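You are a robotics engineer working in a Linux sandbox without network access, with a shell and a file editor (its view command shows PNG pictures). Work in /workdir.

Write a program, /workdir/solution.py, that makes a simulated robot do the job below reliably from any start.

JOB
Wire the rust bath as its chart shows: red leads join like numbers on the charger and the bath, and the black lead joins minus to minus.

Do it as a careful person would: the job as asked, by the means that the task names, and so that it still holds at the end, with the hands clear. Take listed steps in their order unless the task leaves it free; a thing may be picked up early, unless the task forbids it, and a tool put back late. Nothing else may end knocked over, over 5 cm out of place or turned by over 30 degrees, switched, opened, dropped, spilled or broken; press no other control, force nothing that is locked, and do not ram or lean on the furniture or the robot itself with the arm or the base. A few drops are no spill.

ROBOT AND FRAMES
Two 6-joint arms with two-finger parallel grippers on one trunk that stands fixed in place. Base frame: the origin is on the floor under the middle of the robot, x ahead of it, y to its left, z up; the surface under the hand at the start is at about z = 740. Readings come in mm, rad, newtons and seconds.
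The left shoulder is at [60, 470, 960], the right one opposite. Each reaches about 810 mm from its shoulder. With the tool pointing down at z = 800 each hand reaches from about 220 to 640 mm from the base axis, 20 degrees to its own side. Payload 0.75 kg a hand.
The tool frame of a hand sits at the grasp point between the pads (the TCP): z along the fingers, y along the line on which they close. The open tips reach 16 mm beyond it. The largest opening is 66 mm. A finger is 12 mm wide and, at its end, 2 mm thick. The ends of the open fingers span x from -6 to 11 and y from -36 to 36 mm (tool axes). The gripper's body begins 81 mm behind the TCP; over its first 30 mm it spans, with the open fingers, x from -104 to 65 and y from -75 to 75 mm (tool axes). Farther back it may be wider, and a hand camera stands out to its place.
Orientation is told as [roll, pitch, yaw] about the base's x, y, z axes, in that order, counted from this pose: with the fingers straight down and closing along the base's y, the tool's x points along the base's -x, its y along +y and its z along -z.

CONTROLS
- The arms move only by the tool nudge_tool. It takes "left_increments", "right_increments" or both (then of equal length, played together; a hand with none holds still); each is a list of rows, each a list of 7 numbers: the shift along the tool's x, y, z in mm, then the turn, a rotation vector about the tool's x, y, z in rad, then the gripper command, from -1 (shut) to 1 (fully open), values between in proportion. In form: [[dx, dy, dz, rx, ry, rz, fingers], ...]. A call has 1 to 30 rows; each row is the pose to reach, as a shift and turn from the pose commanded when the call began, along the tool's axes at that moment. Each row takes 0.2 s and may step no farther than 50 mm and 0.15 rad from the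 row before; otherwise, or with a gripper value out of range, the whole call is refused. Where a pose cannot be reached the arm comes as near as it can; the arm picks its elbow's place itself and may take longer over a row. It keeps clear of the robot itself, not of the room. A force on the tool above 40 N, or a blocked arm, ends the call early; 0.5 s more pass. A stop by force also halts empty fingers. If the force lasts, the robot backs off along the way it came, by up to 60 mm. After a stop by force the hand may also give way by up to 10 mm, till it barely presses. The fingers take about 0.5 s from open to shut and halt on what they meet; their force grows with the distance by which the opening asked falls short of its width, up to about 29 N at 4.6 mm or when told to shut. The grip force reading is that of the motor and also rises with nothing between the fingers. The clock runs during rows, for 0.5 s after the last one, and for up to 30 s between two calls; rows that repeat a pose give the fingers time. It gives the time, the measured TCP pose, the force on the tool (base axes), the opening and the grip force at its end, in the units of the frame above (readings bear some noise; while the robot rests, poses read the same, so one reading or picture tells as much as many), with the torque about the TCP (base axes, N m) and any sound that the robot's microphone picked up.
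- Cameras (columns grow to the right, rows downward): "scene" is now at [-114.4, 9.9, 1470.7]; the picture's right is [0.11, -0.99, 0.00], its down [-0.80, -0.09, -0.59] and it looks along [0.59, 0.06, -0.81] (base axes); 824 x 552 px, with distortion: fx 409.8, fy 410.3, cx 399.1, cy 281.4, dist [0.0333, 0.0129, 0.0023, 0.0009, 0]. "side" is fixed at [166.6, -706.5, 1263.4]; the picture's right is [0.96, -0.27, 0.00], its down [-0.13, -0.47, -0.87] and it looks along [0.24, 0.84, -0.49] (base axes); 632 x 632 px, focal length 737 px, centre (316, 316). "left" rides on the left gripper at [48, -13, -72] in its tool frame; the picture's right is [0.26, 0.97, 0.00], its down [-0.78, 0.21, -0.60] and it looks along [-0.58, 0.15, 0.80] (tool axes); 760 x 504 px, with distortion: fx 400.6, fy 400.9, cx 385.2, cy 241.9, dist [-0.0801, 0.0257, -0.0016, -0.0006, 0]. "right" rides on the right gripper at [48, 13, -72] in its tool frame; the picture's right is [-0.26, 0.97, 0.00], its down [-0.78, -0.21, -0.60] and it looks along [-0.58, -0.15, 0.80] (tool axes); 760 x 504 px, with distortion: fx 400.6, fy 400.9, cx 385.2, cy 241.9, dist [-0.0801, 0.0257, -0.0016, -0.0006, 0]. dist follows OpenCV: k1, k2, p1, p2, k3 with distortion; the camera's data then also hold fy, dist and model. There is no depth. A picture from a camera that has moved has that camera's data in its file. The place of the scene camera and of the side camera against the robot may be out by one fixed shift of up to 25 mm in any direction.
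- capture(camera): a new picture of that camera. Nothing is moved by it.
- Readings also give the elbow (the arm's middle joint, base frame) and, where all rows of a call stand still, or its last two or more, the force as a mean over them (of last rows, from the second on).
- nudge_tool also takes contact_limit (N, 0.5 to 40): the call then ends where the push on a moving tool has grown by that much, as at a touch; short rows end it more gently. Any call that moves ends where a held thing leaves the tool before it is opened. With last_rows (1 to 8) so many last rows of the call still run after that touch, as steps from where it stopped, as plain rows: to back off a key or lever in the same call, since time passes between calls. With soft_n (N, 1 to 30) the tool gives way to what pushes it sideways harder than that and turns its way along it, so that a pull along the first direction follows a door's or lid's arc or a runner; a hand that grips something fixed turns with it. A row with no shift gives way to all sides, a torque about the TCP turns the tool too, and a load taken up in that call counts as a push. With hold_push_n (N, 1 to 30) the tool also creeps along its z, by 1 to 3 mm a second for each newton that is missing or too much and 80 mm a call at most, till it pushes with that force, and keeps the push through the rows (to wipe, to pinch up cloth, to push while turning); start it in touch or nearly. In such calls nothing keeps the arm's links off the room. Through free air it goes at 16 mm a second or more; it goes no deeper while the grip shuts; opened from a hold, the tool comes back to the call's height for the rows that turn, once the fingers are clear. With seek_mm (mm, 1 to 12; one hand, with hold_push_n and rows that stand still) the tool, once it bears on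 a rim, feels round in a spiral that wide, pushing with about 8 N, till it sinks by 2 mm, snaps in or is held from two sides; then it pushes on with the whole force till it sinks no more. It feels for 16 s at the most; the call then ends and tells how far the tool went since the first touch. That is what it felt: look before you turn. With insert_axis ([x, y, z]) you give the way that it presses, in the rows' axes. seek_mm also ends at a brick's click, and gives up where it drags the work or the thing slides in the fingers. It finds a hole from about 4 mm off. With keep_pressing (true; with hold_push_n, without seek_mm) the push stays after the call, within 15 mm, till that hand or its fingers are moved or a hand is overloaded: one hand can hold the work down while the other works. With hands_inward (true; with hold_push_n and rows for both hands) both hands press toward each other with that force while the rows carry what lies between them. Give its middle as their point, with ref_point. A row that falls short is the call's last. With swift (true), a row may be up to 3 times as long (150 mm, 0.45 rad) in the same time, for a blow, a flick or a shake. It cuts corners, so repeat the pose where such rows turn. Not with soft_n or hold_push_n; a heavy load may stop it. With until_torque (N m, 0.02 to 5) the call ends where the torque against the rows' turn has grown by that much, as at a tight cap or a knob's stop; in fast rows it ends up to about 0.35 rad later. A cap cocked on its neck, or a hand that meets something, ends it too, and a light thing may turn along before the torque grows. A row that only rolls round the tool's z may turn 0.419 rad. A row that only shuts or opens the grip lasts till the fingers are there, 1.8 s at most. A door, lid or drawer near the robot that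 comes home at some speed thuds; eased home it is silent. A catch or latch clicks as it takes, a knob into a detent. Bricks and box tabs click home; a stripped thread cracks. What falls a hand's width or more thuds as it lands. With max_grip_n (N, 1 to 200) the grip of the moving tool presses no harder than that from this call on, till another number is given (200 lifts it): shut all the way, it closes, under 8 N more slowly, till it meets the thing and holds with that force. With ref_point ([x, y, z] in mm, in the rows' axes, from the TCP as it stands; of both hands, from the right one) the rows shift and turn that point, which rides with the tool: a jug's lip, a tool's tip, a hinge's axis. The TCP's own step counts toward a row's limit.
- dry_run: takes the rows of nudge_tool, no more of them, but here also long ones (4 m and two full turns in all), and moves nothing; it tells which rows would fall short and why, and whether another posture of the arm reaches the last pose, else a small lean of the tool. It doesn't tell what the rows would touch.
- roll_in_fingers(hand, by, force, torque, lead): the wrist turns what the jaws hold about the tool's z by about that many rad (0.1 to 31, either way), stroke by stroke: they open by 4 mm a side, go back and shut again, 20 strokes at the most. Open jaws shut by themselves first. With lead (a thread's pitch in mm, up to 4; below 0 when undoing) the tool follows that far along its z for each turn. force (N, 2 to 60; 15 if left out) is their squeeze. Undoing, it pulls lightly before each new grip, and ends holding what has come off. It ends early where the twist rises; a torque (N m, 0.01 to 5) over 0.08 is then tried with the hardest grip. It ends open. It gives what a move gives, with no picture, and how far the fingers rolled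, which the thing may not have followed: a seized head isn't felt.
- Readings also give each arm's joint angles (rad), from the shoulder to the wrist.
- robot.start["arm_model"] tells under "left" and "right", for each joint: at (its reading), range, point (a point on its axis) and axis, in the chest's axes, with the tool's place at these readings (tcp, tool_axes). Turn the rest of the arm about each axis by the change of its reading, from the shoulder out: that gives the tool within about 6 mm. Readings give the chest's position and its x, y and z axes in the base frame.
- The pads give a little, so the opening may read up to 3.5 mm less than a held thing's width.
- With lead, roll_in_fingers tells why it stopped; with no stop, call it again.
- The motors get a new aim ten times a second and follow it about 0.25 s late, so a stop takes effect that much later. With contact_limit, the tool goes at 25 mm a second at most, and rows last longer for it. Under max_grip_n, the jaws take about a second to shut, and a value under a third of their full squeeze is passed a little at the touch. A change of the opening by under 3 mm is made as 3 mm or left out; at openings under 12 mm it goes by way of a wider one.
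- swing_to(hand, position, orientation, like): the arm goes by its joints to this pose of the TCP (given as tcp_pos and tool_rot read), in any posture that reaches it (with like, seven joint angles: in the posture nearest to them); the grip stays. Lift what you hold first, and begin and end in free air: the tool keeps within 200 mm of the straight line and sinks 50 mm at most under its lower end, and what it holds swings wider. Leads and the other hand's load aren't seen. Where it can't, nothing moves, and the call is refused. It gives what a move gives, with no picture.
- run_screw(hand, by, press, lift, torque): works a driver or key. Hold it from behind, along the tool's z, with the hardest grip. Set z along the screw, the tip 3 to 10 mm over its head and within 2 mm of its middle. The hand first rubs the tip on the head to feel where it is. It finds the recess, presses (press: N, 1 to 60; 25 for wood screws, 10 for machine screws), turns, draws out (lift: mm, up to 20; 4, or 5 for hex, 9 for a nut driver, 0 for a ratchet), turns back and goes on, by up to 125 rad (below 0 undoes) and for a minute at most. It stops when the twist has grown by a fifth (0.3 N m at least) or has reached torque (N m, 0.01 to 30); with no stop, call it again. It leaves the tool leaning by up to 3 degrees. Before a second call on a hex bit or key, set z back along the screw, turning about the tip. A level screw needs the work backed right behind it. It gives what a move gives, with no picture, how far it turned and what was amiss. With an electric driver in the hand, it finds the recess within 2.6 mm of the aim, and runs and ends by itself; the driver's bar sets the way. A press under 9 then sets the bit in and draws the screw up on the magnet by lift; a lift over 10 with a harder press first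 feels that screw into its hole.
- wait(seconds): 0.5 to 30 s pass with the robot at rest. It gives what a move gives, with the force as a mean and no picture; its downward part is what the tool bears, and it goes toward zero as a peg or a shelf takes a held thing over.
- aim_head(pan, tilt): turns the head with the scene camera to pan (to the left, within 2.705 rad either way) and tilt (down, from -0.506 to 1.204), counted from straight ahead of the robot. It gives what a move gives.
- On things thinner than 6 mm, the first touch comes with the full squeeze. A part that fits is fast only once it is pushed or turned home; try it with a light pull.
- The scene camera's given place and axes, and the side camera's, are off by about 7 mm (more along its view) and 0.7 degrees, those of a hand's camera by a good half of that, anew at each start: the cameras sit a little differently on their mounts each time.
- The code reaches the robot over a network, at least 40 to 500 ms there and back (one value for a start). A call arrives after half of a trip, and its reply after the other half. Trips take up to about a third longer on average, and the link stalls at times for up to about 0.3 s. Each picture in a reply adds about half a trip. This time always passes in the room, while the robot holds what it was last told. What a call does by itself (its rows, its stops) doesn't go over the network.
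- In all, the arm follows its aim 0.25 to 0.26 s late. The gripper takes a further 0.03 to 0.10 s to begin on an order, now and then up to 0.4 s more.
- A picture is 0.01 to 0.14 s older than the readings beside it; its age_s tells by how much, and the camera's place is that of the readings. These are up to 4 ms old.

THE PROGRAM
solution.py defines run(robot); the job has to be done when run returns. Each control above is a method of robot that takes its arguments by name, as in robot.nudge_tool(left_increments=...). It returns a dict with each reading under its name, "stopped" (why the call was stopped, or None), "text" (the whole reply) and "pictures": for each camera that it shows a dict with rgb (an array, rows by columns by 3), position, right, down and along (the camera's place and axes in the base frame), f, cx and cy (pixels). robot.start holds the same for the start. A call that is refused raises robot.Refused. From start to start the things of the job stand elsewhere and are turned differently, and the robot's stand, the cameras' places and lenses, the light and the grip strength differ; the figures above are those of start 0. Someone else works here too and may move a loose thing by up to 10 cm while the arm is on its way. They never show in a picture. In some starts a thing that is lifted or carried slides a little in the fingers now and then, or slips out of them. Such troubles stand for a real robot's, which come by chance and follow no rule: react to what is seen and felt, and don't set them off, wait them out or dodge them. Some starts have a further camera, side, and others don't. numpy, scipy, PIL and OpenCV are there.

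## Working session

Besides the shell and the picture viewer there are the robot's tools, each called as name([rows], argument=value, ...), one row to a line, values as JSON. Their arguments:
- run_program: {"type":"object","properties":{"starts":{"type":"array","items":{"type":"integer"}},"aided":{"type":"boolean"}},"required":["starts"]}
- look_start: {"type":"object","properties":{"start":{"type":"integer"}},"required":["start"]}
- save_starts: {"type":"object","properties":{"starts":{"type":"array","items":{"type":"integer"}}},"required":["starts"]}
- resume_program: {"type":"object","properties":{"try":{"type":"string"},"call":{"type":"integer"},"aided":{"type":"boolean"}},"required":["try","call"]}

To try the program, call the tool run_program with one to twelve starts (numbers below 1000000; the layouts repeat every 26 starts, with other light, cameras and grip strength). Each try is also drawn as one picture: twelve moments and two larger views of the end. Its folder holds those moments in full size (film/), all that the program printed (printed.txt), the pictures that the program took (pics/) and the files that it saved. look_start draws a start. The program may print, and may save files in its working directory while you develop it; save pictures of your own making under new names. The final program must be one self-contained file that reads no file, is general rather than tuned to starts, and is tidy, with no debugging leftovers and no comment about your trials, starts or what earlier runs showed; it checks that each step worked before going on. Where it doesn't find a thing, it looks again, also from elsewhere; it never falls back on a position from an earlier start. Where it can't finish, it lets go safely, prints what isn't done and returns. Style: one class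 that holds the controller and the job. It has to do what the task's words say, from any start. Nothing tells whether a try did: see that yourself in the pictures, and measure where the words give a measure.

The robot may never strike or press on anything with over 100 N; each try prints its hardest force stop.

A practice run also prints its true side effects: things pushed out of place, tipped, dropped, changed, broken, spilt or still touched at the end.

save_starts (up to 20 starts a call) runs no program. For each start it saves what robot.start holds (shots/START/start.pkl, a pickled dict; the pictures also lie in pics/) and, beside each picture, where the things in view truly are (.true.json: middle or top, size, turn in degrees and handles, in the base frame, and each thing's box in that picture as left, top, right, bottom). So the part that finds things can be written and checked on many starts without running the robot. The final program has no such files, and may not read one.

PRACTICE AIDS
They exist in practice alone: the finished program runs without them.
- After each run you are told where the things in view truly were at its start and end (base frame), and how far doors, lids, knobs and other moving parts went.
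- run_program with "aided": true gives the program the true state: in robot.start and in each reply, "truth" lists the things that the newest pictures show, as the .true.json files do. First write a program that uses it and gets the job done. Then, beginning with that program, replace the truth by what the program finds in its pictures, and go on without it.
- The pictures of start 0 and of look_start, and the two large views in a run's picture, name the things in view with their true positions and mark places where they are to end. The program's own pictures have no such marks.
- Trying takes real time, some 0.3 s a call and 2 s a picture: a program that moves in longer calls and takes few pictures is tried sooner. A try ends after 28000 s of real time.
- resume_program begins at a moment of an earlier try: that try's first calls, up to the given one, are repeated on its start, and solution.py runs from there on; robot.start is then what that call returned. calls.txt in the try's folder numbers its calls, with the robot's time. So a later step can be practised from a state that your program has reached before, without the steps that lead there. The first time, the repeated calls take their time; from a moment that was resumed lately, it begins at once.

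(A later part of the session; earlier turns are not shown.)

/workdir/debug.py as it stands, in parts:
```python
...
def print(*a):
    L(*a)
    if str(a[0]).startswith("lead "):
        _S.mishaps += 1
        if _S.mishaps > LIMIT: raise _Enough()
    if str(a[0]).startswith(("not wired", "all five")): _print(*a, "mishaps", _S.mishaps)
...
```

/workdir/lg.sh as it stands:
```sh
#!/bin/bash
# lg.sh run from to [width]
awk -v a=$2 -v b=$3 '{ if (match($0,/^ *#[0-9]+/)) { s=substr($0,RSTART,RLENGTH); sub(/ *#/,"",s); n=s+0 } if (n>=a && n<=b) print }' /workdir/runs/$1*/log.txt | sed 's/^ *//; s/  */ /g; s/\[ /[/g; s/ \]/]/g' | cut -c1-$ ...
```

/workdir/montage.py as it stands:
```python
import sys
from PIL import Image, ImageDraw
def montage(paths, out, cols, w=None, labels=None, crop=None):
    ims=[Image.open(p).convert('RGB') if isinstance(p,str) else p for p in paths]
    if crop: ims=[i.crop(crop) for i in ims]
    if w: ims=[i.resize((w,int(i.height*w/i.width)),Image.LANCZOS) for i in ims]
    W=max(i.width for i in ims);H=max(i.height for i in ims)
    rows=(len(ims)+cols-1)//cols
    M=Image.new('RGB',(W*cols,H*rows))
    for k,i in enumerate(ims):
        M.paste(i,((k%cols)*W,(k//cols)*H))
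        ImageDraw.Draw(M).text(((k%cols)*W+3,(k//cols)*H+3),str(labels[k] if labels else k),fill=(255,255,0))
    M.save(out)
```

```bash
cd /workdir; ./lg.sh 027_start20 343 352 260; echo; ./lg.sh 027_start20 632 727 150
```

```text
#343 t496 l 3 m[402.8 351.9 820.5] -> [403.1 352.3 806.4] F [4. -2. -2.] w 13.7 
#344 pic left true [406.0, 364.0, 808.0] tilt 105 yaw 103.0
held False 0.29 0.16 [0.7 0.6 9.5] slant 51.0
held True 0.94 0.94 [0.9 0.5 9.] slant 65.2
#345 t501 l 13 m[428.3 429.9 822.7] -> [411. 377.3 833.] F [-3. -1. 5.] w 13.7 ['stops so far: 1', 'stopped in row 12 (left hand): the arm was blocked (hand on something outside); RB']
!! the left arm was stopped: stopped in row 12 (left hand): the arm was blocked (hand on something outside); the commanded pose is now the measured one
!! the left arm was stopped: stopped in row 12 (left hand): the arm was blocked (hand on something outside); the commanded pose is now the measured one
lead 4: the left arm was stopped: stopped in row 12 (left hand): the arm was blocked (hand on something outside); the commanded pose is now the measured one
recover
put_back
#346 t503 l 6 c[411.2 377.7 837.] F-2 -> [409.5 376.8 838.1] F [-2. -1. -3.] w 13.7 ['stops so far: 1']
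#347 t505 l 6 c[410.8 376.9 842.1] F-5 -> [411.7 379.4 847.2] F [2. -1. -2.] w 13.7 ['stops so far: 1']
#348 t507 l 7 c[411.2 377.7 851.2] F-8 -> [409.8 380.6 857.1] F [-1. 1. -3.] w 13.7 ['stops so far: 1']
#349 t508 l 2 c[409.8 380.6 857.1] -> [410.3 381. 855.2] F [5. -2. -1.] w 13.7 ['stops so far: 1']
#350 t510 l 3 m[382. 385. 923.] -> [383.8 386.9 922.9] F [5. -1. 0.] w 13.7 ['stops so far: 1']
lay [317.5 465. 747.5] [-0.5 0.9 0.] 28
#351 t512 l 5 m[278.6 440.3 922.9] -> [279.1 439.9 927.7] F [3. -2. -1.] w 13.7 ['stops so far: 1']
#352 t514 l 4 m[320.8 414.6 822.7] -> [319. 415.5 830.] F [-3. 1. 2.] w 13.7 ['stops so far: 1']

#632 t904 l 2 c[376.5 335.9 750.7] -> [376.1 335.8 753.4] F [0. -2. 6.] w 30.6 ['stops so far: 1']
= 5.24
#633 t906 l 3 -> [375.6 336. 753.2] F [-0. -2. 10.] w 13.7 ['stops so far: 1']
#634 t907 l 4 m[379.4 321.5 838.2] -> [373.3 329.8 820.6] F [0. 1. -2.] w 13.7 ['stops so far: 1']
#635 pic left true [373.0, 345.0, 815.0] tilt 93 yaw -173.0
held False 0.16 0.12 [3.7 0.7 10.8] slant 50.7
held True 0.92 0.82 [0.3 0.4 15.5] slant 51.0
mount [(array([-0.7, -1.7, -1.8]), np.float64(0.93)), (array([2.4, 4.3, -6.2]), np.float64(0.95))] offset [array([-18.1, -19.4, -0.]), array([-18.8, -
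trim
insert charger 4
approach charger 4 0.09
#636 t912 l 16 m[455.3 251.3 932.4] -> [457.8 248.8 936.6] F [4. -3. -0.] w 13.7 ['stops so far: 1']
#637 t914 l 5 c[495.3 251.3 942.4] -> [490.4 253.6 939.6] F [-4. 2. -2.] w 13.7 ['stops so far: 1']
sight left charger 4 110
#638 pic left true [492.0, 255.0, 923.0] tilt 35 yaw -28.0
held False 0.89 0.93 [0.5 0.5 15.6] slant 51.0
dev charger [576.7 275.5 819.3] [0.7 -0.7 0.3] d [5.4 0.6 2.] score 0.69 [30, 15, 0, 17, 30]
= 0.40
#639 t916 l 4 m[510.6 242.9 895.3] -> [516.4 244.1 899.6] F [1. -0. 2.] w 13.7 ['stops so far: 1']
#640 t917 l 3 c[510.6 242.9 895.3] -> [510. 243.6 891.7] F [4. -2. -1.] w 13.7 ['stops so far: 1']
sight left charger 4 18 30
#641 pic left true [519.0, 245.0, 876.0] tilt 14 yaw -23.0
held False 0.85 0.87 [0.5 0.5 15.6] slant 51.0
dev charger [573.3 272.6 818.3] [-0.6 0.2 -0.3] d [-2.1 -0.9 0.3] score 0.83 [30, 14, 27, 29, 30]
= 0.40
#642 t919 l 3 m[523.5 240.5 872.6] -> [526.1 237.9 892.] F [1. -1. 1.] w 13.7 ['stops so far: 1']
#643 t921 l 3 c[523.5 240.5 872.6] -> [524.4 240. 872.9] F [1. -0. 1.] w 13.7 ['stops so far: 1']
sight left charger 4 6 15
#644 pic left true [538.0, 241.0, 861.0] tilt 1 yaw -23.0
held False 0.90 0.82 [0.3 0.5 15.5] slant 51.0
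dev charger [571.6 274.5 816.6] [-0.1 0.5 -0.3] d [-1.9 0.7 -2.2] score 0.74 [28, 11, 29, 28, 13]
= 0.07
= True
#645 t922 l 3 c[541.9 242.8 866.6] -> [539.2 243.6 864.5] F [-4. 1. 1.] w 13.7 ['stops so far: 1']
#646 t924 l 2 c[541.9 242.8 866.6] -> [541.5 242.2 866.2] F [-4. 3. 2.] w 13.7 ['stops so far: 1']
lower left [541.9 242.8 857.6] R[6. -4. -50.] 2
#647 t925 l 2 c[541.9 242.8 863.6] -> [543.1 243.9 864.4] F [-1. 0. 2.] w 13.7 ['stops so far: 1']
#648 t926 l 2 c[541.9 242.8 861.1] -> [541.5 241.8 861.2] F [-0. 0. 1.] w 13.7 ['stops so far: 1']
#649 t928 l 2 c[541.9 242.8 858.6] -> [543.1 242. 859.4] F [-1. -1. 2.] w 13.7 ['stops so far: 1']
#650 t929 l 2 c[541.9 242.8 856.1] -> [544.3 241.8 858.] F [1. -1. 6.] w 13.7 ['stops so far: 1']
#651 t930 l 2 c[541.9 242.8 853.6] -> [544.6 241.4 857.8] F [2. -1. 6.] w 13.7 ['stops so far: 1']
= 0.15
#652 t931 l 3 c[544.6 241.4 857.8] F3 -> [545.4 240.9 857.9] F [-0. 1. 6.] w 13.7 ['stops so far: 1']
sweep charger 4 0.09
#653 t933 l 6 c[541.6 245.8 857.9] F1 -> [543.2 244. 858.3] F [4. -3. 0.] w 13.7 ['stops so far: 1']
#654 t935 l 3 c[534.5 242. 858.3] F1 -> [537.6 242.8 858.2] F [4. -2. 0.] w 13.7 ['stops so far: 1']
#655 t937 l 6 c[532.1 234.4 858.2] F1 -> [533.7 236.8 858.1] F [-3. 4. 2.] w 13.7 ['stops so far: 1']
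#656 t938 l 3 c[535.8 227.2 858.1] F1 -> [537.3 229. 858.1] F [-3. 4. 4.] w 13.7 ['stops so far: 1']
#657 t940 l 3 c[543.5 224.8 858.1] F1 -> [543.7 224.7 858.1] F [-4. 3. 3.] w 13.7 ['stops so far: 1']
#658 t941 l 3 c[550.6 228.6 858.1] F1 -> [550.6 226.6 858.4] F [-4. 2. 3.] w 13.7 ['stops so far: 1']
#659 t943 l 6 c[553. 236.2 858.4] F1 -> [553.2 232.1 858.4] F [1. -4. 2.] w 13.7 ['stops so far: 1']
#660 t945 l 4 c[549.3 243.4 858.4] F1 -> [550.7 241.1 858.5] F [3. -5. 0.] w 13.7 ['stops so far: 1']
#661 t946 l 5 c[541.6 245.8 858.5] F1 -> [544.5 243.9 858.4] F [4. -2. 1.] w 13.7 ['stops so far: 1']
#662 t948 l 4 c[534.5 242. 858.4] F1 -> [537.7 242.2 858.3] F [4. -2. 1.] w 13.7 ['stops so far: 1']
#663 t950 l 5 c[537.7 242.2 858.3] F3 -> [538.6 241.1 858.1] F [-5. 2. 9.] w 13.7 ['stops so far: 1']
sound charger 4
sight left charger 4 2 6
#664 pic left true [552.0, 241.0, 847.0] tilt 1 yaw -22.0
held False 0.70 0.84 [0.3 0.4 15.5] slant 51.0
dev charger [571.9 274.9 817.7] [-0. -0. 0.] d [0.1 0.2 0.6] score 0.65 [26, 10, 18, 20, 20]
= 0.30
= sounded [0.2 0.4 15.6]
#665 t952 l 3 c[538.6 241.1 867.2] -> [538. 240.8 862.7] F [-1. 0. -3.] w 13.7 ['stops so far: 1']
#666 t953 l 3 c[542.5 235.5 867.2] -> [542.9 235.9 871.2] F [-3. 3. 1.] w 13.7 ['stops so far: 1']
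lower left [542.5 235.5 858.2] R[6. -3. -50.] 2
#667 t954 l 2 c[542.5 235.5 864.2] -> [543.3 234.4 865.] F [-3. 2. 1.] w 13.7 ['stops so far: 1']
#668 t956 l 2 c[542.5 235.5 861.7] -> [542.4 235. 863.] F [0. -2. 2.] w 13.7 ['stops so far: 1']
#669 t957 l 2 c[542.5 235.5 859.2] -> [542.6 237.1 858.] F [-4. 2. 2.] w 13.7 ['stops so far: 1']
#670 t958 l 2 c[542.5 235.5 856.7] -> [542.8 235.8 855.9] F [-4. 2. 2.] w 13.7 ['stops so far: 1']
#671 t959 l 2 c[542.5 235.5 854.2] -> [543.5 235.9 854.1] F [0. 0. 4.] w 13.7 ['stops so far: 1']
#672 t960 l 2 c[542.5 235.5 851.7] -> [543.9 235.9 853.7] F [-4. 1. 5.] w 13.7 ['stops so far: 1']
= -4.46
press 858.16
#673 t962 l 3 c[543.9 235.9 853.7] F5 -> [543.8 235.8 852.5] F [2. -0. 6.] w 13.7 ['stops so far: 1']
#674 t964 l 5 c[544. 236.7 852.5] F7 -> [543.5 236.6 849.1] F [2. -2. 7.] w 13.7 ['stops so far: 1']
#675 t966 l 8 c[543.9 235.1 849.] F7 -> [543.2 235.3 847.7] F [-6. 3. 12.] w 13.7 ['stops so far: 1']
#676 t968 l 7 c[544. 236.7 847.7] F10 -> [543.4 236.7 847.6] F [0. -2. 10.] w 13.7 ['stops so far: 1']
#677 t971 l 9 c[543.9 235.1 847.5] F12 -> [542.9 235.4 846.3] F [-2. 2. 14.] w 13.7 ['stops so far: 1']
#678 t973 l 7 c[544. 236.7 846.3] F15 -> [542.9 236.8 846.1] F [3. -3. 13.] w 13.7 ['stops so far: 1']
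#679 t976 l 9 c[543.9 235.1 846.] F17 -> [542.7 235.2 844.7] F [-2. 1. 18.] w 13.7 ['stops so far: 1']
#680 t978 l 7 c[544. 236.7 844.6] F20 -> [542.3 237.3 844.5] F [5. -4. 17.] w 13.7 ['stops so far: 1']
#681 t981 l 9 c[543.9 235.1 844.4] F22 -> [541.7 235.1 842.8] F [-0. 0. 24.] w 13.7 ['stops so far: 1']
#682 t983 l 7 c[544. 236.7 842.7] F22 -> [541.6 236.7 841.7] F [5. -5. 18.] w 13.7 ['stops so far: 1']
#683 t985 l 9 c[543.9 235.1 841.5] F25 -> [539.7 235. 836.8] F [-2. 2. 22.] w 13.7 ['stops so far: 1']
#684 t988 l 7 c[544. 236.7 836.6] F25 -> [541. 236.8 835.7] F [-5. -0. 27.] w 13.7 ['stops so far: 1']
#685 t989 l 4 c[541. 236.8 835.7] -> [540.7 236.9 836.2] F [-6. 1. 9.] w 13.7 ['stops so far: 1']
= 22.46
regrip 5.00
#686 t991 l 3 -> [542.5 239.2 836.4] F [-3. 2. 6.] w 21.4 ['stops so far: 1']
#687 t992 l 3 c[542.5 239.2 841.4] -> [540.8 240.1 836.5] F [2. -1. -3.] w 21.6 ['stops so far: 1']
#688 t993 l 2 c[542.5 239.2 841.4] -> [541.6 239.5 838.] F [1. -2. -2.] w 21.4 ['stops so far: 1']
#689 t994 l 2 c[542.5 239.2 841.4] -> [542.1 239. 839.2] F [-2. 1. -3.] w 21.4 ['stops so far: 1']
#690 t996 l 3 -> [542.7 237.4 842.1] F [-1. -1. -0.] w 13.7 ['stops so far: 1']
press 853.10
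#691 t999 l 9 c[542.6 236.6 842.1] F5 -> [542.7 236.2 841.8] F [4. -1. 0.] w 13.7 ['stops so far: 1']
#692 t1001 l 7 c[542.8 238.2 841.8] F7 -> [543.1 237.7 842.2] F [4. -4. 3.] w 13.7 ['stops so far: 1']
#693 t1003 l 9 c[542.6 236.6 842.2] F10 -> [542.7 236.2 842.] F [6. -1. 5.] w 13.7 ['stops so far: 1']
#694 t1006 l 7 c[542.8 238.2 842.] F12 -> [542.8 238. 842.3] F [14. -7. 3.] w 13.7 ['stops so far: 1']
#695 t1008 l 9 c[542.6 236.6 842.2] F15 -> [542.3 236.1 841.8] F [5. -2. 11.] w 13.7 ['stops so far: 1']
#696 t1010 l 7 c[542.8 238.2 841.8] F17 -> [542.5 237.8 842.3] F [12. -8. 8.] w 13.7 ['stops so far: 1']
#697 t1013 l 9 c[542.6 236.6 842.2] F20 -> [542.2 236.2 841.5] F [11. -3. 14.] w 13.7 ['stops so far: 1']
#698 t1015 l 7 c[542.8 238.2 841.4] F22 -> [542. 237.9 842.] F [19. -10. 10.] w 13.7 ['stops so far: 1']
#699 t1018 l 9 c[542.6 236.6 841.9] F25 -> [541.4 236.2 841.] F [11. -3. 18.] w 13.7 ['stops so far: 1']
#700 t1020 l 5 c[541.4 236.2 841.] -> [541.3 236.1 841.4] F [6. -4. 1.] w 13.7 ['stops so far: 1']
= 12.10
regrip 1.10
#701 t1021 l 3 -> [540.4 235.6 840.2] F [2. -1. -0.] w 21.6 ['stops so far: 1']
#702 t1023 l 3 c[540.4 235.6 841.3] -> [540. 236.9 841.7] F [2. -2. -2.] w 21.6 ['stops so far: 1']
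#703 t1024 l 3 c[540.4 235.6 841.3] -> [540.7 234.9 842.8] F [0. 0. 1.] w 21.6 ['stops so far: 1']
#704 t1026 l 3 -> [540.7 235.7 842.5] F [1. 1. 3.] w 13.7 ['stops so far: 1']
press 853.50
#705 t1028 l 5 c[540.7 235. 842.5] F5 -> [540.4 235.2 842.4] F [-1. 2. 3.] w 13.7 ['stops so far: 1']
#706 t1030 l 7 c[540.8 236.4 842.4] F7 -> [540.8 237.1 842.5] F [1. -1. 5.] w 13.7 ['stops so far: 1']
#707 t1032 l 9 c[540.7 235. 842.5] F10 -> [540.5 235.1 842.2] F [-2. 3. 11.] w 13.7 ['stops so far: 1']
#708 t1034 l 7 c[540.8 236.4 842.2] F12 -> [540.8 237.1 842.4] F [4. -1. 9.] w 13.7 ['stops so far: 1']
#709 t1037 l 9 c[540.7 235. 842.4] F15 -> [540.4 235.3 841.7] F [1. 3. 14.] w 13.7 ['stops so far: 1']
#710 t1039 l 6 c[540.8 236.4 841.7] F17 -> [540.5 237.1 842.2] F [4. -1. 11.] w 13.7 ['stops so far: 1']
#711 t1042 l 9 c[540.7 235. 842.2] F20 -> [540.1 235.3 841.1] F [4. 2. 16.] w 13.7 ['stops so far: 1']
#712 t1044 l 6 c[540.8 236.4 841.] F22 -> [540.2 236.9 841.3] F [9. -4. 15.] w 13.7 ['stops so far: 1']
#713 t1046 l 9 c[540.7 235. 841.2] F25 -> [539.1 235.1 838.5] F [7. 0. 18.] w 13.7 ['stops so far: 1']
#714 t1048 l 6 c[540.8 236.4 838.4] F25 -> [539.1 236.8 838.1] F [7. -3. 19.] w 13.7 ['stops so far: 1']
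#715 t1050 l 4 c[539.1 236.8 838.1] -> [539. 237. 838.5] F [-3. 2. 0.] w 13.7 ['stops so far: 1']
= 15.40
regrip 4.40
#716 t1051 l 3 -> [539.2 237.2 838.3] F [1. 2. 1.] w 21.4 ['stops so far: 1']
#717 t1053 l 3 c[539.2 237.2 842.7] -> [538.4 236.4 842.4] F [1. -2. -2.] w 21.6 ['stops so far: 1']
#718 t1054 l 3 -> [538.1 236.5 842.9] F [3. -1. 1.] w 13.7 ['stops so far: 1']
press 853.90
#719 t1057 l 8 c[537.9 235.8 842.9] F5 -> [537.9 235.9 842.6] F [1. 0. 4.] w 13.5 ['stops so far: 1']
#720 t1059 l 7 c[538.3 237.1 842.6] F7 -> [538.4 237.9 842.9] F [4. -2. 4.] w 13.5 ['stops so far: 1']
#721 t1062 l 9 c[537.9 235.8 842.9] F10 -> [537.9 236.2 842.3] F [4. -1. 7.] w 13.5 ['stops so far: 1']
#722 t1064 l 7 c[538.3 237.1 842.3] F12 -> [538.4 238. 842.8] F [5. -3. 7.] w 13.5 ['stops so far: 1']
#723 t1066 l 9 c[537.9 235.8 842.8] F15 -> [537.8 236.2 841.9] F [2. 0. 14.] w 13.5 ['stops so far: 1']
#724 t1068 l 6 c[538.3 237.1 841.9] F17 -> [538.3 238.1 842.3] F [5. -3. 12.] w 13.5 ['stops so far: 1']
#725 t1071 l 9 c[537.9 235.8 842.3] F20 -> [537.6 236.4 841.6] F [3. 0. 16.] w 13.5 ['stops so far: 1']
#726 t1073 l 6 c[538.3 237.1 841.6] F22 -> [537.9 238.5 841.7] F [9. -5. 14.] w 13.5 ['stops so far: 1']
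#727 t1075 l 9 c[537.9 235.8 841.7] F25 -> [532.6 231.2 836.1] F [-1. -3. 3.] w 0.0 ['stops so far: 2, the hardest at 53 N', 'stopped in row 8 (left h
!! the plug slipped out of the fingers
!! the plug slipped out of the fingers
!! the plug slipped out of the fingers
lead 4: the plug slipped out of the fingers
```

```bash
cd /workdir; ls runs/027_start20/film; python3 - <<'E'
from montage import *
d='runs/027_start20/'
import glob
ims=[Image.open(d+'o%03d.jpg'%k).crop((130,0,630,330)) for k in (638,641,644,664)]
f=Image.open(d+'film.png'); print(f.size)
ims+=[f.crop((20,600,620,1000)).crop((150,80,400,245)).resize((500,330),Image.LANCZOS), f.crop((660,600,1260,1000)).resize((500,330))]
montage(ims,'v/a.png',3)
E
```

```text
00_0s.png
01_47s.png
02_81s.png
03_132s.png
04_198s.png
05_304s.png
06_398s.png
07_543s.png
08_669s.png
09_787s.png
10_885s.png
11_1075s.png
(1280, 1000)
```

View /workdir/v/a.png

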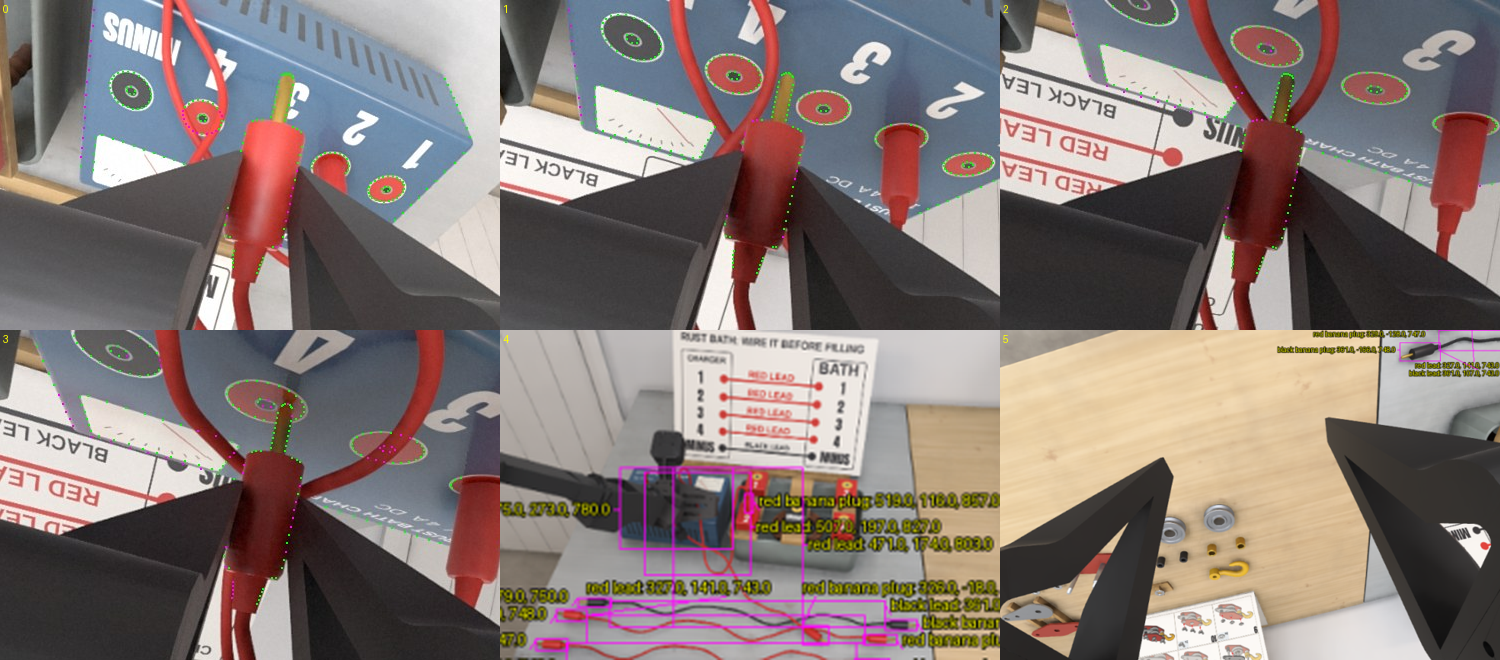

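```bash
cd /workdir; ./lg.sh 027_start0 405 423 230 | tail -12; echo; ./lg.sh 027_start3 297 311 200; echo;  ./lg.sh 027_start6 517 553 200 | grep -v "^#.* c\["
```

```text
#415 t556 l 2 c[305.7 342.4 767.6] -> [304.2 343.1 767.2] F [2. 0. 1.] w 30.4 
#416 t557 l 2 c[305.7 342.4 765.1] -> [306.7 341.9 765.] F [-2. 1. 2.] w 30.4 
#417 t558 l 2 c[305.7 342.4 762.6] -> [307. 341.8 763.3] F [-2. 1. 2.] w 30.4 
#418 t559 l 2 c[305.7 342.4 760.1] -> [306.7 342.3 761.1] F [2. -1. 2.] w 30.4 
#419 t560 l 2 c[305.7 342.4 757.6] -> [306.2 342.3 758.5] F [2. -0. 2.] w 30.4 
#420 t561 l 2 c[305.7 342.4 755.1] -> [305.9 342.2 755.8] F [-4. 3. 9.] w 30.4 
#421 t562 l 2 c[305.7 342.4 752.6] -> [306. 342.2 755.7] F [-8. 6. 21.] w 30.4 
= -1.94
#422 t563 l 3 -> [306.3 341.6 756.] F [1. -2. 4.] w 17.5 ['stops so far: 1, the hardest at 40 N', 'stopped in row 1 (left hand): the force on the tool passed its limit at 40 N (the readings are from after the ']
!! the left arm was stopped: stopped in row 1 (left hand): the force on the tool passed its limit at 40 N (the readings are from after the stop); the commanded pose is now the measured one
!! the left arm was stopped: stopped in row 1 (left hand): the force on the tool passed its limit at 40 N (the readings are from after the stop); the commanded pose is now the measured one
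lead 2: the left arm was stopped: stopped in row 1 (left hand): the force on the tool passed its limit at 40 N (the readings are from after the stop); the commanded pose is now the measured one

#297 pic scene 
dev charger [551.1 209.2 819.] [-0.1 -0. -0.] d [0.1 -0. -0.2] score 0.78 [24, 25, 26, 25, 18]
dev bath [569.7 -39.8 847.2] [-0. -0.2 -0.] d [-0.1 -0.1 0.2] score 0.82 [25, 26, 26, 27, 26]
plugs R[291 -191 747]83/97 R[397 -186 747]66/92 R[356 334 747]62/89 R[355 -193 747]63/82 R[343 270 747]66/77 R[320 333 747]57/82 K[381 -189 747]49/86 R[423 336 747]49/75 K[380 332 747]46/76 R[399 3 74
plugs 
= stands loose ['plugR[291. -191.]', 'plugR[397. -186.]', 'plugK[381. -189.]', 'plugR[355. -193.]', 'plugR[399. 3.]', 'plugR[356. 334.]', 'plugR[423. 336.]', 'plugR[320. 333.]', 'plugK[380. 332.]', 'p
advance 2
next_step 2
= (plugR[343. 270.],charger,bath)
take left plugR[343. 270.] True
#298 t490 l 20 m[308.9 293.7 905.] -> [308.5 302.6 914.3] F [-3. 1. 0.] w 65.5 
#299 t492 l 3 c[308.9 293.7 905.] -> [310.1 293.6 906.] F [-1. 1. 1.] w 65.5 
#300 t494 l 6 c[333.4 276.3 845.] -> [330.1 277.5 842.9] F [-4. 2. 1.] w 65.5 
spot left plugR[343. 270.]
#301 pic left true [317.0, 276.0, 752.0] tilt 108 yaw -28.0
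plugs R[318 287 747]87/77
= ([317.7 286.6 747.5],[0.7 0.7 0.])
#302 t496 l 5 c[317.7 286.6 795.] -> [319.5 285.6 796.1] F [1. -1. 2.] w 30.4 
#303 t498 l 2 c[317.7 286.6 795.] -> [316.7 287. 794.] F [2. -0. 2.] w 30.4 
#304 pic left true [317.0, 276.0, 752.0] tilt 108 yaw -28.0
plugs R[313 278 749]62/68
#305 t500 l 3 c[313.4 278.3 773.2] -> [312.6 277.4 772.9] F [-2. 2. 2.] w 30.4 
#306 pic left true [317.0, 276.0, 752.0] tilt 108 yaw -28.0
plugs R[315 277 750]62/53
#307 t502 l 2 c[315.2 276.6 774.5] -> [316.3 277.7 774.2] F [0. -0. -3.] w 30.4 
#308 pic left true [317.0, 276.0, 752.0] tilt 108 yaw -28.0
plugs R[314 277 750]62/45
!! the plug is no longer under the hand
!! the plug is no longer under the hand
lead 2: the plug is no longer under the hand
recover
survey
#309 t505 l 6 m[316.3 277.7 950.] -> [314.9 277.2 944.2] F [-1. -1. -2.] w 30.4 
#310 t510 l 20 m[300. 430. 1030.] -> [302. 417.7 1025.8] F [-0. -0. -3.] w 65.5 
#311 t511 l 3 m[300. 430. 1030.] -> [299.8 430.9 1031.4] F [1. 0. -3.] w 65.5 

#518 t651 l 3 m[437.9 135.6 938.1] -> [437.6 135.7 939.3] F [3. -3. -1.] w 25.6 
survey
#519 t653 l 10 m[300. 430. 1030.] -> [294. 431.2 1027.3] F [0. -0. -2.] w 65.6 
#520 pic scene 
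dev charger [567.2 113.6 820.] [0. -0.1 -0.1] d [0. 0. 0.] score 0.79 [24, 15, 25, 24, 22]
dev bath [578.6 -129.5 846.6] [-0.1 -0.1 -0.] d [0.2 -0.2 0.] score 0.71 [27, 30, 23, 26, 30]
plugs R[314 -309 747]93/98 R[263 -281 747]97/96 K[347 -295 747]92/98 R[381 -299 747]94/95 R[309 230 747]90/93 R[270 254 747]85/89 K[360 240 748]78/89 R[376 235 747]77/88 R[277 111 747]92/80 K[577 -268
plugs R[555 154 828]35/58
= stands c2:1.00 loose ['plugR[314. -309.]', 'plugR[263. -281.]', 'plugK[347. -295.]', 'plugR[381. -299.]', 'plugR[277. 111.]', 'plugK[360. 240.]', 'plugR[309. 230.]', 'plugR[270. 254.]', 'plugR[376. 
advance 2
next_step 2
= (plugR[277. 111.],bath,charger)
shift plugR[277. 111.] right
take left plugR[277. 111.] False
#521 t667 l 11 m[235.8 141.2 908.1] -> [239.6 147.9 914.8] F [-2. 3. -0.] w 65.6 
#522 t669 l 3 m[249.9 114.7 848.1] -> [250.3 112.8 849.] F [-2. 3. 0.] w 65.6 
spot left plugR[277. 111.]
#523 pic left true [245.0, 113.0, 748.0] tilt 90 yaw 159.0
plugs R[301 241 747]58/86 R[258 121 743]41/92 R[264 269 746]50/82 K[355 252 746]65/62 R[371 246 747]19/73
= ([258. 121.1 743.2],[-0.4 -0.9 -0.])
#525 pic left true [245.0, 113.0, 748.0] tilt 90 yaw 159.0
plugs R[252 121 743]50/89
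#527 pic left true [245.0, 113.0, 748.0] tilt 90 yaw 159.0
plugs R[250 119 744]70/89
lower left [252.5 117.9 754.5] R[63. 14. 0.] 6
= 4.04
#533 t679 l 3 -> [253.8 116.7 757.5] F [-0. 4. 8.] w 13.6 
#534 t681 l 4 m[260.6 130.1 842.5] -> [255.7 131.9 825.4] F [2. -3. -1.] w 13.6 
#535 pic left true [247.0, 128.0, 816.0] tilt 90 yaw 159.0
held False 0.02 0.06 [-0.8 2.8 6.8] slant 89.6
held True 0.84 0.76 [-0.2 0.2 13.7] slant 87.8
mount [(array([4.3, -0.4, 1.7]), np.float64(0.94)), (array([4.4, -3.9, -6.3]), np.float64(0.98))] offset [array([-26.6, 8. , -0.]), array([-28.2, 3.6, -0.])]
lay [287.5 -30. 747.5] [-0.8 -0.6 0.] 12
#536 t682 l 5 m[281.1 -7.3 825.] -> [284.2 -1.8 838.5] F [-3. 5. 0.] w 13.6 
lower left [260.9 -22. 755.] R[36. 0. 0.] 12
= 3.70
#545 t693 l 3 -> [261.3 -21.7 756.3] F [-2. 2. 1.] w 29.6 
survey
#547 t697 l 4 m[260.6 -20.5 950.] -> [259.7 -18.3 949.4] F [-1. 1. -2.] w 29.6 
#548 t700 l 11 m[300. 430. 1030.] -> [301.7 428.4 1028.3] F [4. -0. 0.] w 65.6 
#549 pic scene 
dev charger [567.2 113.7 820.] [-0.1 -0.1 -0.3] d [-0. 0.2 0.] score 0.79 [24, 16, 24, 24, 24]
dev bath [578.6 -129.8 846.7] [-0.1 -0.1 -0.2] d [0.1 -0.3 0.1] score 0.74 [26, 29, 27, 27, 30]
plugs R[263 -281 747]94/97 R[381 -299 747]93/96 R[314 -309 747]92/97 K[347 -295 747]91/97 R[270 254 747]91/90 R[375 235 747]83/90 R[310 230 747]82/88 K[360 240 748]74/89 R[288 -27 748]59/96 K[578 -268
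plugs R[555 154 828]37/65
= stands c2:1.00 loose ['plugR[314. -309.]', 'plugR[263. -281.]', 'plugK[347. -295.]', 'plugR[381. -299.]', 'plugR[288. -27.]', 'plugK[360. 240.]', 'plugR[310. 230.]', 'plugR[270. 254.]', 'plugR[375. 
advance 2
next_step 2
= (plugR[288. -27.],bath,charger)
take right plugR[288. -27.] True
#550 t705 r 12 m[248.7 -51.3 907.] -> [252.7 -57.2 907.7] F [-1. -4. 0.] w 65.5 
spot right plugR[288. -27.]
#552 pic right true [258.0, -24.0, 747.0] tilt 90 yaw 162.0
plugs R[261 -25 744]100/100 R[332 235 745]34/67 R[270 229 745]34/64 R[228 249 745]34/61 K[316 237 745]33/56
!! the plug is not where it was
!! the plug is not where it was
!! the plug is not where it was
lead 2: the plug is not where it was
```

```bash
cd /workdir; python3 - <<'E'
from montage import *
L=[('0',4),('0',29),('0',60),('3',4),('3',36),('3',61),('3',297),('6',520),('6',549)]
ims=[Image.open('runs/027_start%s/o%03d.jpg'%k).crop((210,130,610,380)).resize((560,350),Image.LANCZOS) for k in L]
montage(ims,'v/a.png',3,labels=L)
E
```

```text
(no output)
```

View /workdir/v/a.png

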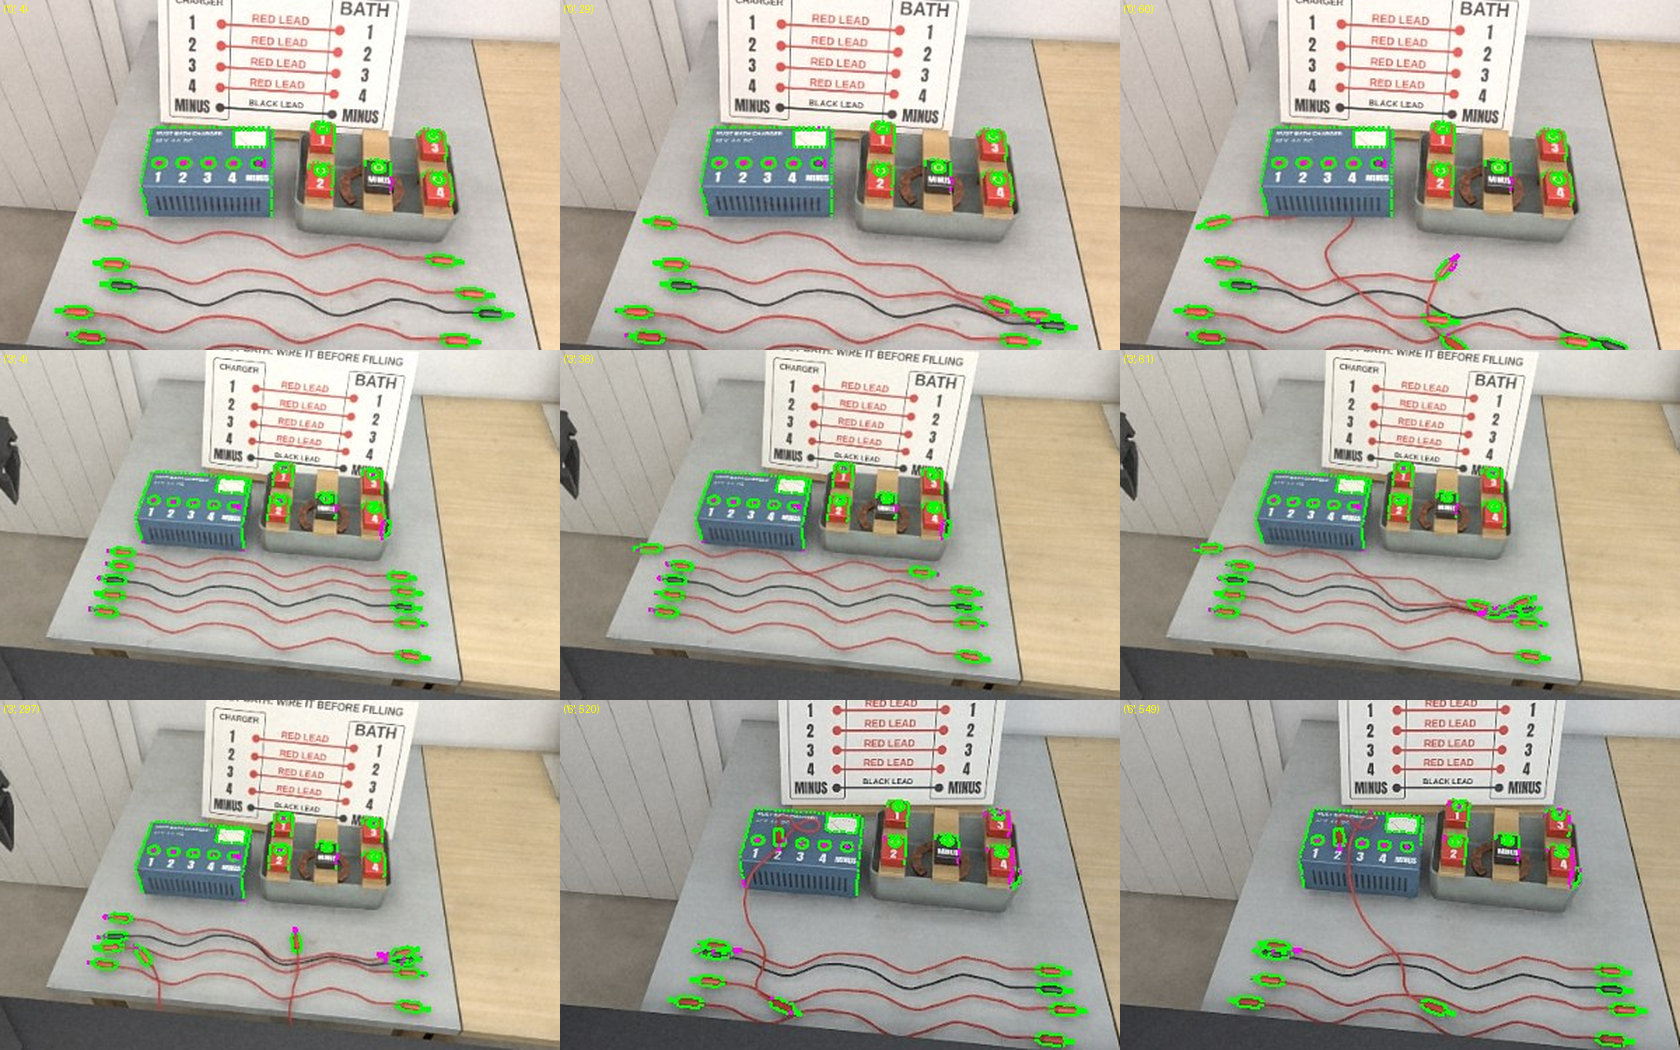

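```bash
cd /workdir
cat t8.py | head -40; cat t10.py; cat dev.py | sed -n 1,124p
```

```text
from lib import *
import pickle,json
np.set_printoptions(precision=1,suppress=True,linewidth=200)
def world(n):
    st=pickle.load(open(f"shots/{n}/start.pkl",'rb')); T={}
    import glob
    for f in glob.glob(f'shots/{n}/pics/*.true.json'):
        for t in json.load(open(f))['things']: T[(t['name'],tuple(t['centre']))]=t
    w=Wiring(Bag(start=st)); T=list(T.values())
    import os
    C=pickle.load(open('worlds.pkl','rb')) if os.path.exists('worlds.pkl') else {}
    if n not in C:
        v=make_view(st['pictures']['scene']); F=[find_device(v,d,np.array([520,50,d.top]),np.eye(3),300,0.55,[8,8,.5,.005,.005,.08],8) for d in w.devices]
        t=[t for t in T if 'bath' in t['name']]; P=np.array([t['centre'] for t in T if 'plug' in t['name']])
        ds=np.array([P[np.linalg.norm(P-q.p,axis=1).argmin()]-q.p-3.5*q.axis for q in lying_plugs(v,LYING,.5) if q.edges>.7]); sh=np.r_[t[0]['centre'][:2]-F[1].p[:2],0] if t else np.median(ds,0)*[1,1,0]
        C[n]=[(f.p+sh,heading_of(f.R[:,0]),f.score) for f in F]; pickle.dump(C,open('worlds.pkl','wb'))
    for d,c in zip(w.devices,C[n]): d.p,d.heading,d.score=c
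    P=[t for t in T if 'plug' in t['name']]; mid=np.mean([t['centre'][1] for t in P])
    for t in P:
        a=level(np.radians(t['yaw']+90)); a=a*np.sign(a[1])*np.sign(t['centre'][1]-mid)
        w.plugs.append(Bag(p=np.array([*t['centre'][:2],LYING])-3.5*a,axis=a,colour=RED if 'red' in t['name'] else DARK,seen=True,mate=None,socket=None,tried=[],laid=[]))
    return w
if __name__=='__main__':
  for n in range(26):
    w=world(n)
    if not w: print(n,'none'); continue
    o='%2d %.1f %.1f'%(n,*[d.score for d in w.devices])
    for p in sorted(w.plugs,key=lambda p:-p.p[0])[:4]:
        gap=min(box_distance(p.p,d.p,d.heading,[*d.half,200]) for d in w.devices)
        a=max(w.best_grasp(h,p,True)[0] for h in SIDES); b=max(w.best_grasp(h,p,False) for h in SIDES)
        o+=' | %s%3d g%3d %4.1f %4.1f r%4.2f'%('L' if p.axis[1]>0 else 'R',p.p[0],gap,a,b[0],abs(b[1][1]))
    print(o)
from t8 import *
import time
for n in range(26):
    w=world(n); st=w.robot.start; w.scene=make_view(st['pictures']['scene'])
    P=sorted(w.plugs,key=lambda p:-p.p[0]); Lf=[p for p in P if p.axis[1]>0]; Rt=[p for p in P if p.axis[1]<=0]
    if len(Lf)!=len(Rt): print(n,'odd')
    for a,b in zip(Lf,Rt): a.mate,b.mate=b,a
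    o='%2d '%n
    for name,a,b in zip(w.ORDER,Lf,Rt):
        c,h,r=w.way(a,w.devices[0],name); m,sty=w.best_grasp(h,a,True); o+='| %s%.1f/%d'%(h[0],m,np.degrees(sty[0]))
        c,h,r=w.way(b,w.devices[1],name); m,sty=w.best_grasp(h,b,True); o+=' %s %s%4.1f/%d '%(' ' if w.dragged_well(b,w.socket(w.devices[0],name)) else 'D',h[0].upper(),m,np.degrees(sty[0]))
        w.plugs=[p for p in w.plugs if p is not a and p is not b]; w.devices[0].filled[name]=a; w.devices[1].filled[name]=b
    print(o)
from vis import *


def box_outline(eye, low, high, layer, pitch):
    """The silhouette of a box as seen from eye, all in the box's axes."""
    low, high = np.array(low, float), np.array(high, float)
    parts = []
    for i in range(3):
        j, k = (i + 1) % 3, (i + 2) % 3
        for sj in (-1, 1):
            for sk in (-1, 1):
                a = low.copy()
                a[j], a[k] = (high if sj > 0 else low)[j], (high if sk > 0 else low)[k]
                faces_j, faces_k = sj * (eye[j] - a[j]) > 0, sk * (eye[k] - a[k]) > 0
                if faces_j != faces_k and not (i < 2 and a[2] == low[2]):
                    b = a.copy()
                    a[i], b[i] = low[i] + 3, high[i] - 3
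                    ends = (a, b) if (sj * sk > 0) == faces_j else (b, a)
                    parts.append(strip(*ends, max(2, int((high[i] - low[i]) / pitch)), layer))
    return np.vstack(parts) if parts else np.zeros((0, 7))


def rectangle(x0, x1, y0, y1, layer, pitch):
    corners = np.array([(x0, y0, 0), (x1, y0, 0), (x1, y1, 0), (x0, y1, 0), (x0, y0, 0)], float)
    return np.vstack([strip(a, b, int(np.linalg.norm(b - a) / pitch), layer) for a, b in zip(corners, corners[1:])])


def spots(xs, ys, zs, layer, wanted):
    return np.stack(grid(xs, ys, zs), 1), layer, wanted


def charger_model():
    row, pitch = -15.9, 38.8
    sockets = {name: np.array([row, (2 - i) * pitch, 0]) for i, name in enumerate(("1", "2", "3", "4", "minus"))}

    def outline(eye):
        parts = [box_outline(eye, (-64.4, -99.5, -75), (64.4, 99.5, 0), BLUE, 8), rectangle(19.5, 59.8, -92, -36.7, WHITE, 6)]
        for name, (x, y, _) in sockets.items():
            parts += [circle(x, y, 10.55, DARK if name == "minus" else RED, 24), circle(x, y, 2.2, DARK, 6)]
        return np.vstack(parts)

    reds = np.array([p + d for name, p in sockets.items() if name != "minus" for d in ((6, 0, 0), (-6, 0, 0), (0, 6, 0), (0, -6, 0))])
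    groups = [(reds, RED, 1), spots([row], pitch * np.arange(-2.5, 3), [0], BLUE, 1), spots([row - 5, row + 5], [-2 * pitch - 5, -2 * pitch + 5], [0], RED, 0),
              spots([20, 35, 50], [-20, 10, 40, 70, 90], [0], BLUE, 1), spots([22, 34, 46], [-82, -63, -44], [0], WHITE, 1),
              spots([-58], [-90, -57, -19, 19, 57, 90], [0], BLUE, 1), spots([-30, 10, 40], [-112, 112], [0], BLUE, 0), spots([77], [-60, 0, 60], [0], BLUE, 0)]
    return Bag(name="charger", top=820., half=np.array([65., 100.]), solids=[(0, 65, 100, 820)], sockets=sockets, outline=outline,
               groups=groups, watched=np.vstack([circle(0, 0, radius, 0, 40)[:, :3] for radius in (13, 15)]), filled={})


def bath_model():
    sockets = {name: np.array([x, y, 0.]) for name, x, y in (("1", 49, 85), ("2", -40, 85), ("3", 49, -85), ("4", -40, -85), ("minus", -25.1, 0))}

    def outline(eye):
        parts = []
        for name, (x, y, _) in sockets.items():
            parts += [circle(x, y, 9.85, GOLD, 24), circle(x, y, 2.1, DARK, 6),
                      box_outline(eye, (x - 34.5, y - 17.8, -18), (x + 15.4, y + 17.8, 0), DARK if name == "minus" else RED, 6)]
        return np.vstack(parts)

    def around(names, offsets):
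        return np.array([sockets[name] + (*d, 0) for name in names for d in offsets])

    ring, block = ((6, 0), (-6, 0), (0, 6), (0, -6)), ((10, 14), (10, -14), (-12, 14), (-12, -14), (-28, 14), (-28, -14))
    groups = [(around(sockets, ring), GOLD, 1), (around("1234", block), RED, 1), (around(["minus"], block[:4]), DARK, 1),
              (around("1234", ((-10, 33), (-10, -33))), RED, 0)]
    return Bag(name="bath", top=846., half=np.array([84., 122.]), solids=[(0, 84, 122, 822), (-5, 71, 104, 846)], sockets=sockets,
               outline=outline, groups=groups, watched=np.vstack([circle(0, 0, radius, 0, 40)[:, :3] for radius in (6, 8)]), filled={})


def uncovered(model, eye, points):
    """Which points of a device are not behind a plug that stands on it; all in the device's axes."""
    clear = np.ones(len(points), bool)
    sight = unit(points - eye)
    for name in model.filled:
        for height in (3, 13, 23, 33):
            middle = model.sockets[name] + height * UP - eye
            clear &= np.linalg.norm(middle - (sight @ middle)[:, None] * sight, axis=1) > 9
    return clear


def device_score(view, model, eye, shifts, turns):
    groups = [(points[uncovered(model, eye, points)], layer, wanted) for points, layer, wanted in model.groups]
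    if model.filled:
        stands = [(model.sockets[name] + height * UP, plug.colour) for name, plug in model.filled.items() for height in (10, 18, 26)]
        groups.append((np.array([at for at, _ in stands]), np.array([colour for _, colour in stands]), 1))
    score = 1.0
    for points, layer, wanted in groups:
        px = project(view, points @ turns.transpose(0, 2, 1) + shifts[:, None])
        seen = in_sight(view, px)
        match, unseen = 1 - np.abs(sample(view.paint, layer, px) - wanted), 0.2 * len(points) + 0.1
        score = score * (0.1 + 0.9 * ((match * seen).sum(1) + 0.5 * unseen) / (seen.sum(1) + unseen))
    return score


def fit_device(view, model, p, R, spread, reaches, pivot):
    eye = R.T @ (view.p - p)
    outline = model.outline(eye)
    depth = (outline[:, :3] @ R.T + p - view.p) @ view.R[:, 2]
    sight = unit(eye - outline[:, :3])
    outline = outline[(depth > 30) & (sight[:, 2] > 0.16) & uncovered(model, eye, outline[:, :3])]

    def pose(x):
        return pivot + x[:3] + turn(x[3:]) @ (p - pivot), turn(x[3:]) @ R

    fit = fit_outline(view, lambda x: placed(outline, *pose(x)), spread, reaches)
    p, R = pose(fit.x)
    discs = {name: fit.good[np.linalg.norm(outline[:, :3] - at, axis=1) < 11].sum() for name, at in model.sockets.items()}
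    return Bag(p=p, R=R, fit=fit, discs=discs, score=fit.good.sum() / (fit.shown.sum() + 30))


def find_device(view, model, p, R, span, twist, spread, step, pivot=None):
    """Searches within span (mm) and twist (rad) of a pose for the best fit; turns are about pivot."""
    dx, dy, yaw = grid(*[step * np.arange(-(span // step), span // step + 1)] * 2, np.linspace(-twist, twist, 2 * int(twist / 0.07) + 1))
    shifts, turns, eye = p + np.c_[dx, dy, 0 * dx] @ R.T, R @ turn(yaw[:, None] * UP), R.T @ (view.p - p)
    score = np.concatenate([device_score(view, model, eye, shifts[i:i + 4000], turns[i:i + 4000]) for i in range(0, len(dx), 4000)])
    score *= 1 - 0.3 * (dx ** 2 + dy ** 2) / (span + 1) ** 2 / 2
    grain = np.linalg.norm(model.sockets["minus"] - eye) / view.f[0]
    reaches = np.clip(np.array([2, 1.4, 0.8, 0.4]) * step / grain, 2, 25).tolist() + [3, 2]
    fits = []
    while len(fits) < 4 and score.max() > 0:
        best = score.argmax()
        fits.append(fit_device(view, model, shifts[best], turns[best], spread, reaches, shifts[best] if pivot is None else pivot))
        score[np.linalg.norm(shifts - shifts[best], axis=1) < 15] = 0
    return max(fits, key=lambda found: found.score)
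```

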